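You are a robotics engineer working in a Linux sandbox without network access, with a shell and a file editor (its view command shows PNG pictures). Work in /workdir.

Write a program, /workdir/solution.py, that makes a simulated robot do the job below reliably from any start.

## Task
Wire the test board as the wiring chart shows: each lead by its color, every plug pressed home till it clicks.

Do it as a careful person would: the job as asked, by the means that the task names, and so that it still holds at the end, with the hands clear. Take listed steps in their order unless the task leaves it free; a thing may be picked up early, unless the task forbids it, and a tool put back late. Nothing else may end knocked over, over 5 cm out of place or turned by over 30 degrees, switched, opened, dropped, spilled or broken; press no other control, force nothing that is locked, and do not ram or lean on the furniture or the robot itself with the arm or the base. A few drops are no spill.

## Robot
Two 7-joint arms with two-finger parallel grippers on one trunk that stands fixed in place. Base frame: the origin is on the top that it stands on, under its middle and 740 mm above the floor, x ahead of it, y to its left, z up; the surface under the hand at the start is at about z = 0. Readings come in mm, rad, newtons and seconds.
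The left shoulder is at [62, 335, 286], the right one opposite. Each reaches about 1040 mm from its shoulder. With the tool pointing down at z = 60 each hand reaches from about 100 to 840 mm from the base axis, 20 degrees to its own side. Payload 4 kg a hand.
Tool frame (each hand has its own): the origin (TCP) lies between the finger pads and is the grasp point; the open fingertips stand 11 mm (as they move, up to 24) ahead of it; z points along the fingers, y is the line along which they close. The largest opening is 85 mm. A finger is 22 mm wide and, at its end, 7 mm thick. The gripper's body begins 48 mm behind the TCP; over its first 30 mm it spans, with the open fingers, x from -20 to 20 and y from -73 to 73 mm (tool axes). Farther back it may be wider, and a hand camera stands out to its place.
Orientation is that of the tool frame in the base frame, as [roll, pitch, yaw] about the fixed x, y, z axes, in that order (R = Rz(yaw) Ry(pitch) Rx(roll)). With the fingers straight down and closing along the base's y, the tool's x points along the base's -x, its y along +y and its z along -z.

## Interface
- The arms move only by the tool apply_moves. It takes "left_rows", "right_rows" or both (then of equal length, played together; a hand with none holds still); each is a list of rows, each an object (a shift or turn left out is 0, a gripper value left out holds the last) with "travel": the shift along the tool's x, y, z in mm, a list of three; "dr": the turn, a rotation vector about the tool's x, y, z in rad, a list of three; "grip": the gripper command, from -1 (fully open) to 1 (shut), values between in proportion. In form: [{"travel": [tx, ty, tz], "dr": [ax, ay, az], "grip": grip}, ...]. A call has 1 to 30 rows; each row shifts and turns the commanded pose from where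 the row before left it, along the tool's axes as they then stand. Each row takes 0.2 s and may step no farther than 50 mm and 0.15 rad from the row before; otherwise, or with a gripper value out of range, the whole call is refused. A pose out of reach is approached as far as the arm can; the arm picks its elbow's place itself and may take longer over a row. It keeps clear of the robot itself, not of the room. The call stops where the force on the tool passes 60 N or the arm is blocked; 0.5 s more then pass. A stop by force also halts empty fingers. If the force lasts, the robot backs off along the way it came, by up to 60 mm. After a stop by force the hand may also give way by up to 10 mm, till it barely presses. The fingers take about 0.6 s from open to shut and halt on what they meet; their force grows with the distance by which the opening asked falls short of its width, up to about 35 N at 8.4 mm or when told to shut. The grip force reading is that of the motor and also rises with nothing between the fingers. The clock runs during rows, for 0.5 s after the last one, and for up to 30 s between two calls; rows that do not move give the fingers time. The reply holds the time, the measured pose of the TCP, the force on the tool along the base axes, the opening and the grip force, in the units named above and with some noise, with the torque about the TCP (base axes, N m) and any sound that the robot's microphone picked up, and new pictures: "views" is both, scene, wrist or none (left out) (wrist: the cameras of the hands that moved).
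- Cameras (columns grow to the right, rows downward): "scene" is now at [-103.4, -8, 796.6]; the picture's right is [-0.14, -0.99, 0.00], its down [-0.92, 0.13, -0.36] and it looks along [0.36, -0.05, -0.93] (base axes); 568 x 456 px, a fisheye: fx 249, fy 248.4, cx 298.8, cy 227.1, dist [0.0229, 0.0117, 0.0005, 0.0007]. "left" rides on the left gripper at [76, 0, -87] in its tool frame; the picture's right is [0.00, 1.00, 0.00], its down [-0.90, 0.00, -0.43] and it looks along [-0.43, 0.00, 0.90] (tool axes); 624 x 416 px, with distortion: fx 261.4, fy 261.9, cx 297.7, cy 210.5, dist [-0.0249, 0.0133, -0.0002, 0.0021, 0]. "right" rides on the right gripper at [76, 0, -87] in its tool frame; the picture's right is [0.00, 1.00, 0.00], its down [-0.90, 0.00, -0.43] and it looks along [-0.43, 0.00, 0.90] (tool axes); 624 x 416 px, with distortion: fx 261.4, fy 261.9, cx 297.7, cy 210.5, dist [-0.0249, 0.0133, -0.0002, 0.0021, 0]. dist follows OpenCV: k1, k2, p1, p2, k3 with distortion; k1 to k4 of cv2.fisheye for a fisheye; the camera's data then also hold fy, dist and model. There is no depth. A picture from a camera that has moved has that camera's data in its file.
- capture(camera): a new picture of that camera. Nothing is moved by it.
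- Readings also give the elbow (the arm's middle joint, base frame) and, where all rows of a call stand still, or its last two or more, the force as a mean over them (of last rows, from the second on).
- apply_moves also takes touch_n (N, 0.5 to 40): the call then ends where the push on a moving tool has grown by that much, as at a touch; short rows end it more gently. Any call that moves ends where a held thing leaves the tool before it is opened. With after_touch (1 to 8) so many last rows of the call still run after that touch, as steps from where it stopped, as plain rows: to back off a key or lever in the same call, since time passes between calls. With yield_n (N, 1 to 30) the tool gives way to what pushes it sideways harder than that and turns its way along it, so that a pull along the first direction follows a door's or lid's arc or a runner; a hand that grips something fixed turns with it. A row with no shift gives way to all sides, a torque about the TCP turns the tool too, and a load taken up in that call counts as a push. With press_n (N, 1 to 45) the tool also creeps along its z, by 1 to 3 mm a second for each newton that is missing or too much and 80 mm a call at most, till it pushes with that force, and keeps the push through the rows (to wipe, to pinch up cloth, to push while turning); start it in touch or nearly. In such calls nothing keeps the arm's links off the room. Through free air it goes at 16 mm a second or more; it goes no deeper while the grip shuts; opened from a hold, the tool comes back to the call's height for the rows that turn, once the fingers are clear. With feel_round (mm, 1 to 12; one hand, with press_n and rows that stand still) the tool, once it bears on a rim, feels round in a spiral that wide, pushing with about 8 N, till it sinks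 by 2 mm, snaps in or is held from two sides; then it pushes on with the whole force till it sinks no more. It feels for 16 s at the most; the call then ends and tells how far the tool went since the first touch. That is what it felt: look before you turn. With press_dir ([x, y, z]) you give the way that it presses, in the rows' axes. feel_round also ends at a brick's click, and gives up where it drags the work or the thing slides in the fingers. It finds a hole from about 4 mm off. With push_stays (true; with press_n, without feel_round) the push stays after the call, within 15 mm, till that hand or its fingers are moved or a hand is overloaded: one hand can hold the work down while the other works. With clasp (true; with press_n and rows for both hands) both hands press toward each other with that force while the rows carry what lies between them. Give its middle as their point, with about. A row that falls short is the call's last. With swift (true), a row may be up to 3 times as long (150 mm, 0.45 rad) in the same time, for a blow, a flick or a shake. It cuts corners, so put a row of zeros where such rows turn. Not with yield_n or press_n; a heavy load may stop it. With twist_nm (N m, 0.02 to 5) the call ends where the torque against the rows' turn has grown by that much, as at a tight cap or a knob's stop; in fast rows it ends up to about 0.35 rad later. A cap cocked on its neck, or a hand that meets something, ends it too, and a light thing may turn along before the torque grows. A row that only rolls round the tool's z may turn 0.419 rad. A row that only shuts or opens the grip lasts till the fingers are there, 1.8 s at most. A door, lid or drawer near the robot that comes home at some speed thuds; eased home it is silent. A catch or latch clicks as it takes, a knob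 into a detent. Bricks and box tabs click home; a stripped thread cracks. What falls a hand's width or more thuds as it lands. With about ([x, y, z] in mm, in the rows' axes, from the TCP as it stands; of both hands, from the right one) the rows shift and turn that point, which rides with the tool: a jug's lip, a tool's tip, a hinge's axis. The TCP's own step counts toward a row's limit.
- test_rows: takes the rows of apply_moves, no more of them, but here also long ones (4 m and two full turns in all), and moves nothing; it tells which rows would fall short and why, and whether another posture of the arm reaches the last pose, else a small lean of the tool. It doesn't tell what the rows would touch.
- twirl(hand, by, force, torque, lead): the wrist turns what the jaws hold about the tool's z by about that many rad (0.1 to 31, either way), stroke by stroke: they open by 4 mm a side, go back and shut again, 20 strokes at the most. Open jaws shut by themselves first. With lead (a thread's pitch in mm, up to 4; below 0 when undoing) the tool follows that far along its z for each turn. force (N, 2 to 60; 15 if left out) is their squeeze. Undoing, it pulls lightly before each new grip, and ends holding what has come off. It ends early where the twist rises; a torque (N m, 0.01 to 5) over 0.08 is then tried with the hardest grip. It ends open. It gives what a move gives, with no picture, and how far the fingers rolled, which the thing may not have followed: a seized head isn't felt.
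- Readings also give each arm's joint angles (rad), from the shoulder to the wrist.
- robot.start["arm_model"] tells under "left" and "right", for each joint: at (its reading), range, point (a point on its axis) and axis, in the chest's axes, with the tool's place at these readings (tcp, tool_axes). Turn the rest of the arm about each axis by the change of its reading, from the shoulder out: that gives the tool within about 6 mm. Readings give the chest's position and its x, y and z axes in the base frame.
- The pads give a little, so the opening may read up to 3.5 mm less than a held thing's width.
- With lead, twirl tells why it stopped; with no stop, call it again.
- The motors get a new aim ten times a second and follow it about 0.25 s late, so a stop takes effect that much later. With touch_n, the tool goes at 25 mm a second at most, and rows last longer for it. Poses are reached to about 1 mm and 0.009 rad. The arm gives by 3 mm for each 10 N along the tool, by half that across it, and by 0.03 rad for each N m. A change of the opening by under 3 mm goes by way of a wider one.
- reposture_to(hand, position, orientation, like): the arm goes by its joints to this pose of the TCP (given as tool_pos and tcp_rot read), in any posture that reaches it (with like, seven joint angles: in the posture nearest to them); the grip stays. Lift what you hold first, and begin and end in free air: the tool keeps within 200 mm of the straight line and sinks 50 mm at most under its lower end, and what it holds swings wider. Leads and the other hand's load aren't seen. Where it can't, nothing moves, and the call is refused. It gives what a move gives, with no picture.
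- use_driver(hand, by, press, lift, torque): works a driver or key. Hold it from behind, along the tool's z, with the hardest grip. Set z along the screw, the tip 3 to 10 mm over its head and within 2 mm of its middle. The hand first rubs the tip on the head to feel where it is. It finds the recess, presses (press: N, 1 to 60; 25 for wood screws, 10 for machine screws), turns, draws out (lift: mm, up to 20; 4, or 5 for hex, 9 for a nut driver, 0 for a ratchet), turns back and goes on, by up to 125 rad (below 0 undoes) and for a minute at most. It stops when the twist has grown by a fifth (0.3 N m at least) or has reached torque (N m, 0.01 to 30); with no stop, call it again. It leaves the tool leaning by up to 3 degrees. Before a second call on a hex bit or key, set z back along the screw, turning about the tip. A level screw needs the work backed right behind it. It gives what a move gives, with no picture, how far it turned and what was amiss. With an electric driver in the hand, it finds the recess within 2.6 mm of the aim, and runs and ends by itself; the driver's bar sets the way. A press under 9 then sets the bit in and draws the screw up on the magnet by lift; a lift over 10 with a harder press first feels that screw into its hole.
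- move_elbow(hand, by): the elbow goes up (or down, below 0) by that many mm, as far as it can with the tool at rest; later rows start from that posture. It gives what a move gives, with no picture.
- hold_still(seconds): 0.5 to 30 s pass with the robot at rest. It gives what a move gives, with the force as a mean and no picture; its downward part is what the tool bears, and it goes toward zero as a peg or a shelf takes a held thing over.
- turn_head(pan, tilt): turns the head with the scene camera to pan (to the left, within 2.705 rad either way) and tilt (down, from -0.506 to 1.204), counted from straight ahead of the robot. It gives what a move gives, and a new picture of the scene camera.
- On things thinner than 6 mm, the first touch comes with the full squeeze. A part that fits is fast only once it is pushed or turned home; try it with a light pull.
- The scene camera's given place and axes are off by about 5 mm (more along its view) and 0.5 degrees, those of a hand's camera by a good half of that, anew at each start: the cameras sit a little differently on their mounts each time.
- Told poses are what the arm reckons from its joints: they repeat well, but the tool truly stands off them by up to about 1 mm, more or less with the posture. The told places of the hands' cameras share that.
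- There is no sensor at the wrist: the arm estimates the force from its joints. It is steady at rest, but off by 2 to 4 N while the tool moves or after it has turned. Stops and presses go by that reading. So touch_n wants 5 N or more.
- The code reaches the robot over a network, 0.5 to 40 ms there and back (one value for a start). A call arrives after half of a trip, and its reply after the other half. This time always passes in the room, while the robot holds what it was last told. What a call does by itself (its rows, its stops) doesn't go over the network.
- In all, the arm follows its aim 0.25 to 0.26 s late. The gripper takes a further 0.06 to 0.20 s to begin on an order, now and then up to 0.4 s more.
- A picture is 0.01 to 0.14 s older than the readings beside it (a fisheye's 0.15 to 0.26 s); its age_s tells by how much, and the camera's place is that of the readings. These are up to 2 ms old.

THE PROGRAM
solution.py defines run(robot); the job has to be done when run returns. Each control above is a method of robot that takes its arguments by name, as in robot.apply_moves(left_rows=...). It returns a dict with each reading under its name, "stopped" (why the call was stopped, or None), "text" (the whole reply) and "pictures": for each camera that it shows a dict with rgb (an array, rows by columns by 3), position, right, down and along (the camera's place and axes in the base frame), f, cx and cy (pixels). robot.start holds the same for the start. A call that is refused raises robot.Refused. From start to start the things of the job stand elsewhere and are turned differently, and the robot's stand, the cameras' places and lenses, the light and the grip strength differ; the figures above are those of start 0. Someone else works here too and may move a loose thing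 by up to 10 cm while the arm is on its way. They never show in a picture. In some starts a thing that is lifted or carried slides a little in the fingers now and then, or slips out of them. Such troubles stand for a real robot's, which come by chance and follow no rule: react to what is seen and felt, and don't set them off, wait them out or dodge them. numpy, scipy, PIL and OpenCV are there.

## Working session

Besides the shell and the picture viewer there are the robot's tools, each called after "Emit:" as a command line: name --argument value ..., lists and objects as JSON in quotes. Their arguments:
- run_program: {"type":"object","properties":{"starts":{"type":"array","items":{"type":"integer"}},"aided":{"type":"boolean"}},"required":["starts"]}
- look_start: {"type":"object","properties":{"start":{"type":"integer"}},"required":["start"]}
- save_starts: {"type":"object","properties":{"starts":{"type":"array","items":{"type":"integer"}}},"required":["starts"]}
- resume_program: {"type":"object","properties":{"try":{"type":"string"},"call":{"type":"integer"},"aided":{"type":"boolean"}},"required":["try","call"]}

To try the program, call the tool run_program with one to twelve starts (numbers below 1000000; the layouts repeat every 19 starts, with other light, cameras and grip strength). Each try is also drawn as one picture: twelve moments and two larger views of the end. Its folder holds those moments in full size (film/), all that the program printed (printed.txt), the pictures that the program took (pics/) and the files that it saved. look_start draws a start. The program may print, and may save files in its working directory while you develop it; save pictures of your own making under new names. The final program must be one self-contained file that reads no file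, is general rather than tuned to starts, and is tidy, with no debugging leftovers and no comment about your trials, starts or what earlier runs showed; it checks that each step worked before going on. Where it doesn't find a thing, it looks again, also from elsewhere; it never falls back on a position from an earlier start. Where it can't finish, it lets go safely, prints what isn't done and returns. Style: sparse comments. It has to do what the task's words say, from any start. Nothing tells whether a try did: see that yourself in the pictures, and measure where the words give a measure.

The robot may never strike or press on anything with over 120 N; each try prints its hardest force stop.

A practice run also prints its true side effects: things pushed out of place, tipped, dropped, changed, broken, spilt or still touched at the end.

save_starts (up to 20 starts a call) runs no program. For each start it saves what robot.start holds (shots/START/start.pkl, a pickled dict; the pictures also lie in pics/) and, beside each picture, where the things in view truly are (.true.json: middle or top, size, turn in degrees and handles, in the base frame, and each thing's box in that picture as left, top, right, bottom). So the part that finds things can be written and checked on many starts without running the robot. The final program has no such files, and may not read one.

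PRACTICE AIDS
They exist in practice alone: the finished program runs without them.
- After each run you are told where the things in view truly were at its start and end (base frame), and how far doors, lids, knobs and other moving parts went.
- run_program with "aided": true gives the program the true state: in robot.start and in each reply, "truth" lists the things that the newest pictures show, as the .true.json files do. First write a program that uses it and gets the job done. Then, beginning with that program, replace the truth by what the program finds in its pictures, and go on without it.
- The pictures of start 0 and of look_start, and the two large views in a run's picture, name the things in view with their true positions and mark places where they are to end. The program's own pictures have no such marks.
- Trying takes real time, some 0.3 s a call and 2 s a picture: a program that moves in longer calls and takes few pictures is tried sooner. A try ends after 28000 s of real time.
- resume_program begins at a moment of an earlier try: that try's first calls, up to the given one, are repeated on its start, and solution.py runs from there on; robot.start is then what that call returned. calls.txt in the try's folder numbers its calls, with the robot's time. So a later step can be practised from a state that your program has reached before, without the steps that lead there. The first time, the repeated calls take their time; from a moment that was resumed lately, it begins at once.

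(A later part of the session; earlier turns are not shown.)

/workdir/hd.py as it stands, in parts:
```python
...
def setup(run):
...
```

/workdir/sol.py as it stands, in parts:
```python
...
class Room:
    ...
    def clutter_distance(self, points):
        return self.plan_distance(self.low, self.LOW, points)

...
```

View /workdir/v/a.png

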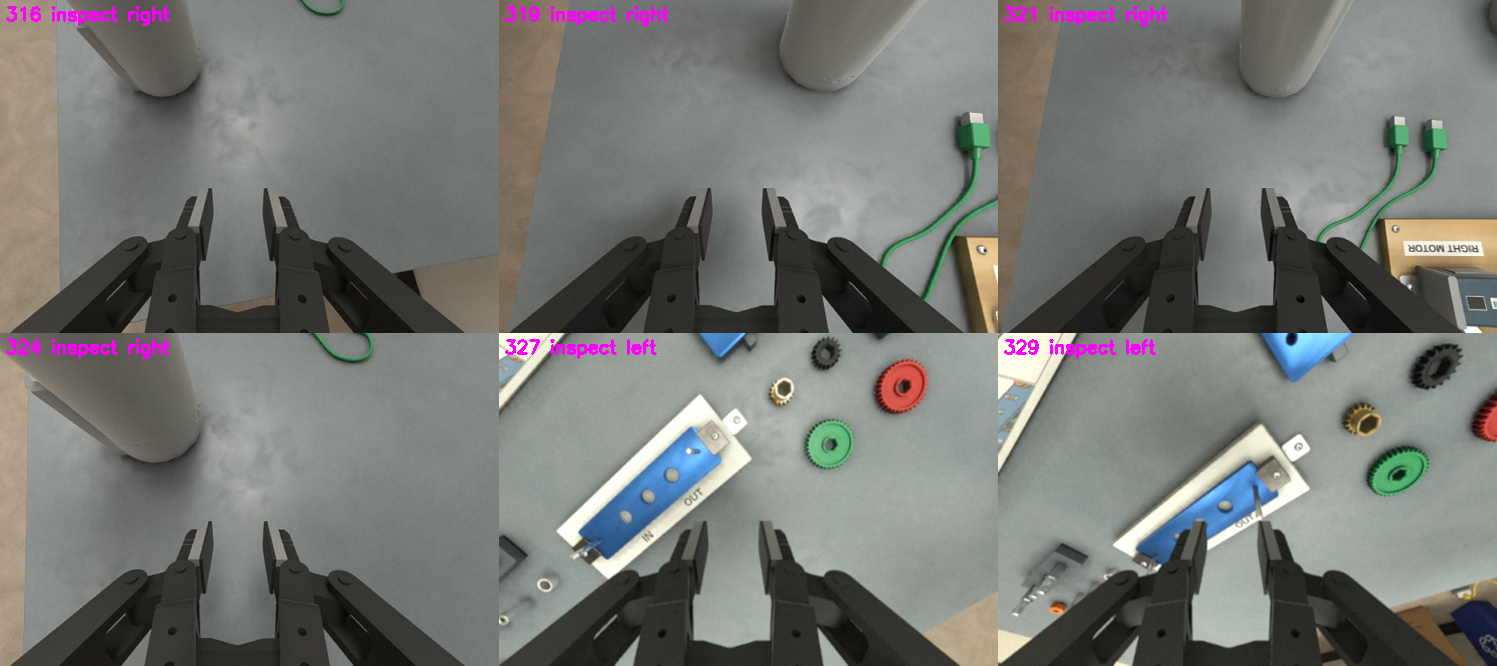

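```bash
cd /workdir && cat ed.py && grep -n "def map_obstacles" -A42 src/d_board.py && cat > t15.py <<'E'
from hd import *
import glob,json
for f in sorted(glob.glob('runs/01[34]_*/log.pkl')):
    run=f.split('/')[1]; job,log,V=setup(run); seen={}
    for r in log:
        for t in r.get('truth',[]):
            if t['name'].endswith('plug'): seen[tuple(np.round(np.array(t['centre'])/8))]=(t['name'][:3],t['centre'])
        if 'cal' in r: break
    print(run,[(n,round(job.room.clutter_distance(np.array([c]))[0])) for n,c in seen.values() if job.room.clutter_distance(np.array([c]))[0]<25],len(seen),job.room.clutter_distance(job.room.board([(-70,709,9),(9,687,9),(-67,676,9),(3,655,9)])))
E
python3 t15.py
```

```text
def sub(f,a,b):
    f=f if '/' in f or f.endswith('.py') else __import__('glob').glob(f'/workdir/src/*_{f}.py')[0]
    s=open(f).read(); assert s.count(a)==1,(f,s.count(a),a); open(f,'w').write(s.replace(a,b))
def span(f,a,b,new):
    f=f if '/' in f or f.endswith('.py') else __import__('glob').glob(f'/workdir/src/*_{f}.py')[0]
    s=open(f).read(); i=s.index(a); j=s.index(b,i) if b else len(s); open(f,'w').write(s[:i]+new+s[j:])
109:def map_obstacles(views, room):
110-    """Enters the tall sheets and the low things that most views agree on; cables are too thin to count."""
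111-    def footprint(kind, z, gaps, width):
112-        grid = Room.grid(z)
113-        odd = [cv2.morphologyEx(sample(mask[kind], view.project(grid)), cv2.MORPH_CLOSE, disc(gaps))
114-               for view, mask in zip(views, masks)]
115-        seen = np.array([view.sees(grid) for view in views])
116-        taken = ((odd * seen).sum(0) > 0.72 * seen.sum(0)) & (room.distance(Room.grid()) > 14)
117-        taken = cv2.dilate(cv2.erode(np.uint8(taken), disc(width)), disc(1.4 * width))
118-        return np.minimum(cv2.distanceTransform(1 - taken, cv2.DIST_L2, 5), 1e3) * Room.CELL - Room.CELL / 2
119-
120-    masks = [oddities(view, room) for view in views]
121-    room.tall, room.low = footprint(0, 0, 6, 11), footprint(1, 20, 1, 3.5)
013_start0 [('yel', -2), ('yel', 18)] 10 [-1.5 -2.  -2.  -2. ]
013_start10 [] 10 [-2. -2. -2. -2.]
013_start14 [] 10 [-1.9 -2.  -2.  -2. ]
013_start3 [] 10 [-2. -2. -2. -2.]
013_start4 [] 10 [-2. -2. -2. -2.]
013_start6 [] 10 [-2. -2. -2. -2.]
013_start8 [('red', 18), ('red', -2)] 10 [-2. -2. -2. -2.]
013_start9 [] 10 [-2.  -2.  -2.   9.2]
014_start0 [] 10 [-2. -2. -2. -2.]
014_start1 [] 10 [-2.  -2.  -2.  -1.9]
014_start14 [] 10 [-2. -2. -2. -2.]
014_start3 [] 10 [-2. -2. -2. -2.]
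014_start4 [] 10 [-2. -2. -2. -2.]
014_start6 [] 10 [-2.  -2.  -2.   4.7]
014_start8 [('red', 18), ('red', -2)] 10 [-2. -2. -2. -2.]
014_start9 [('yel', -2)] 10 [-1.7 -2.  -2.  -2. ]
```

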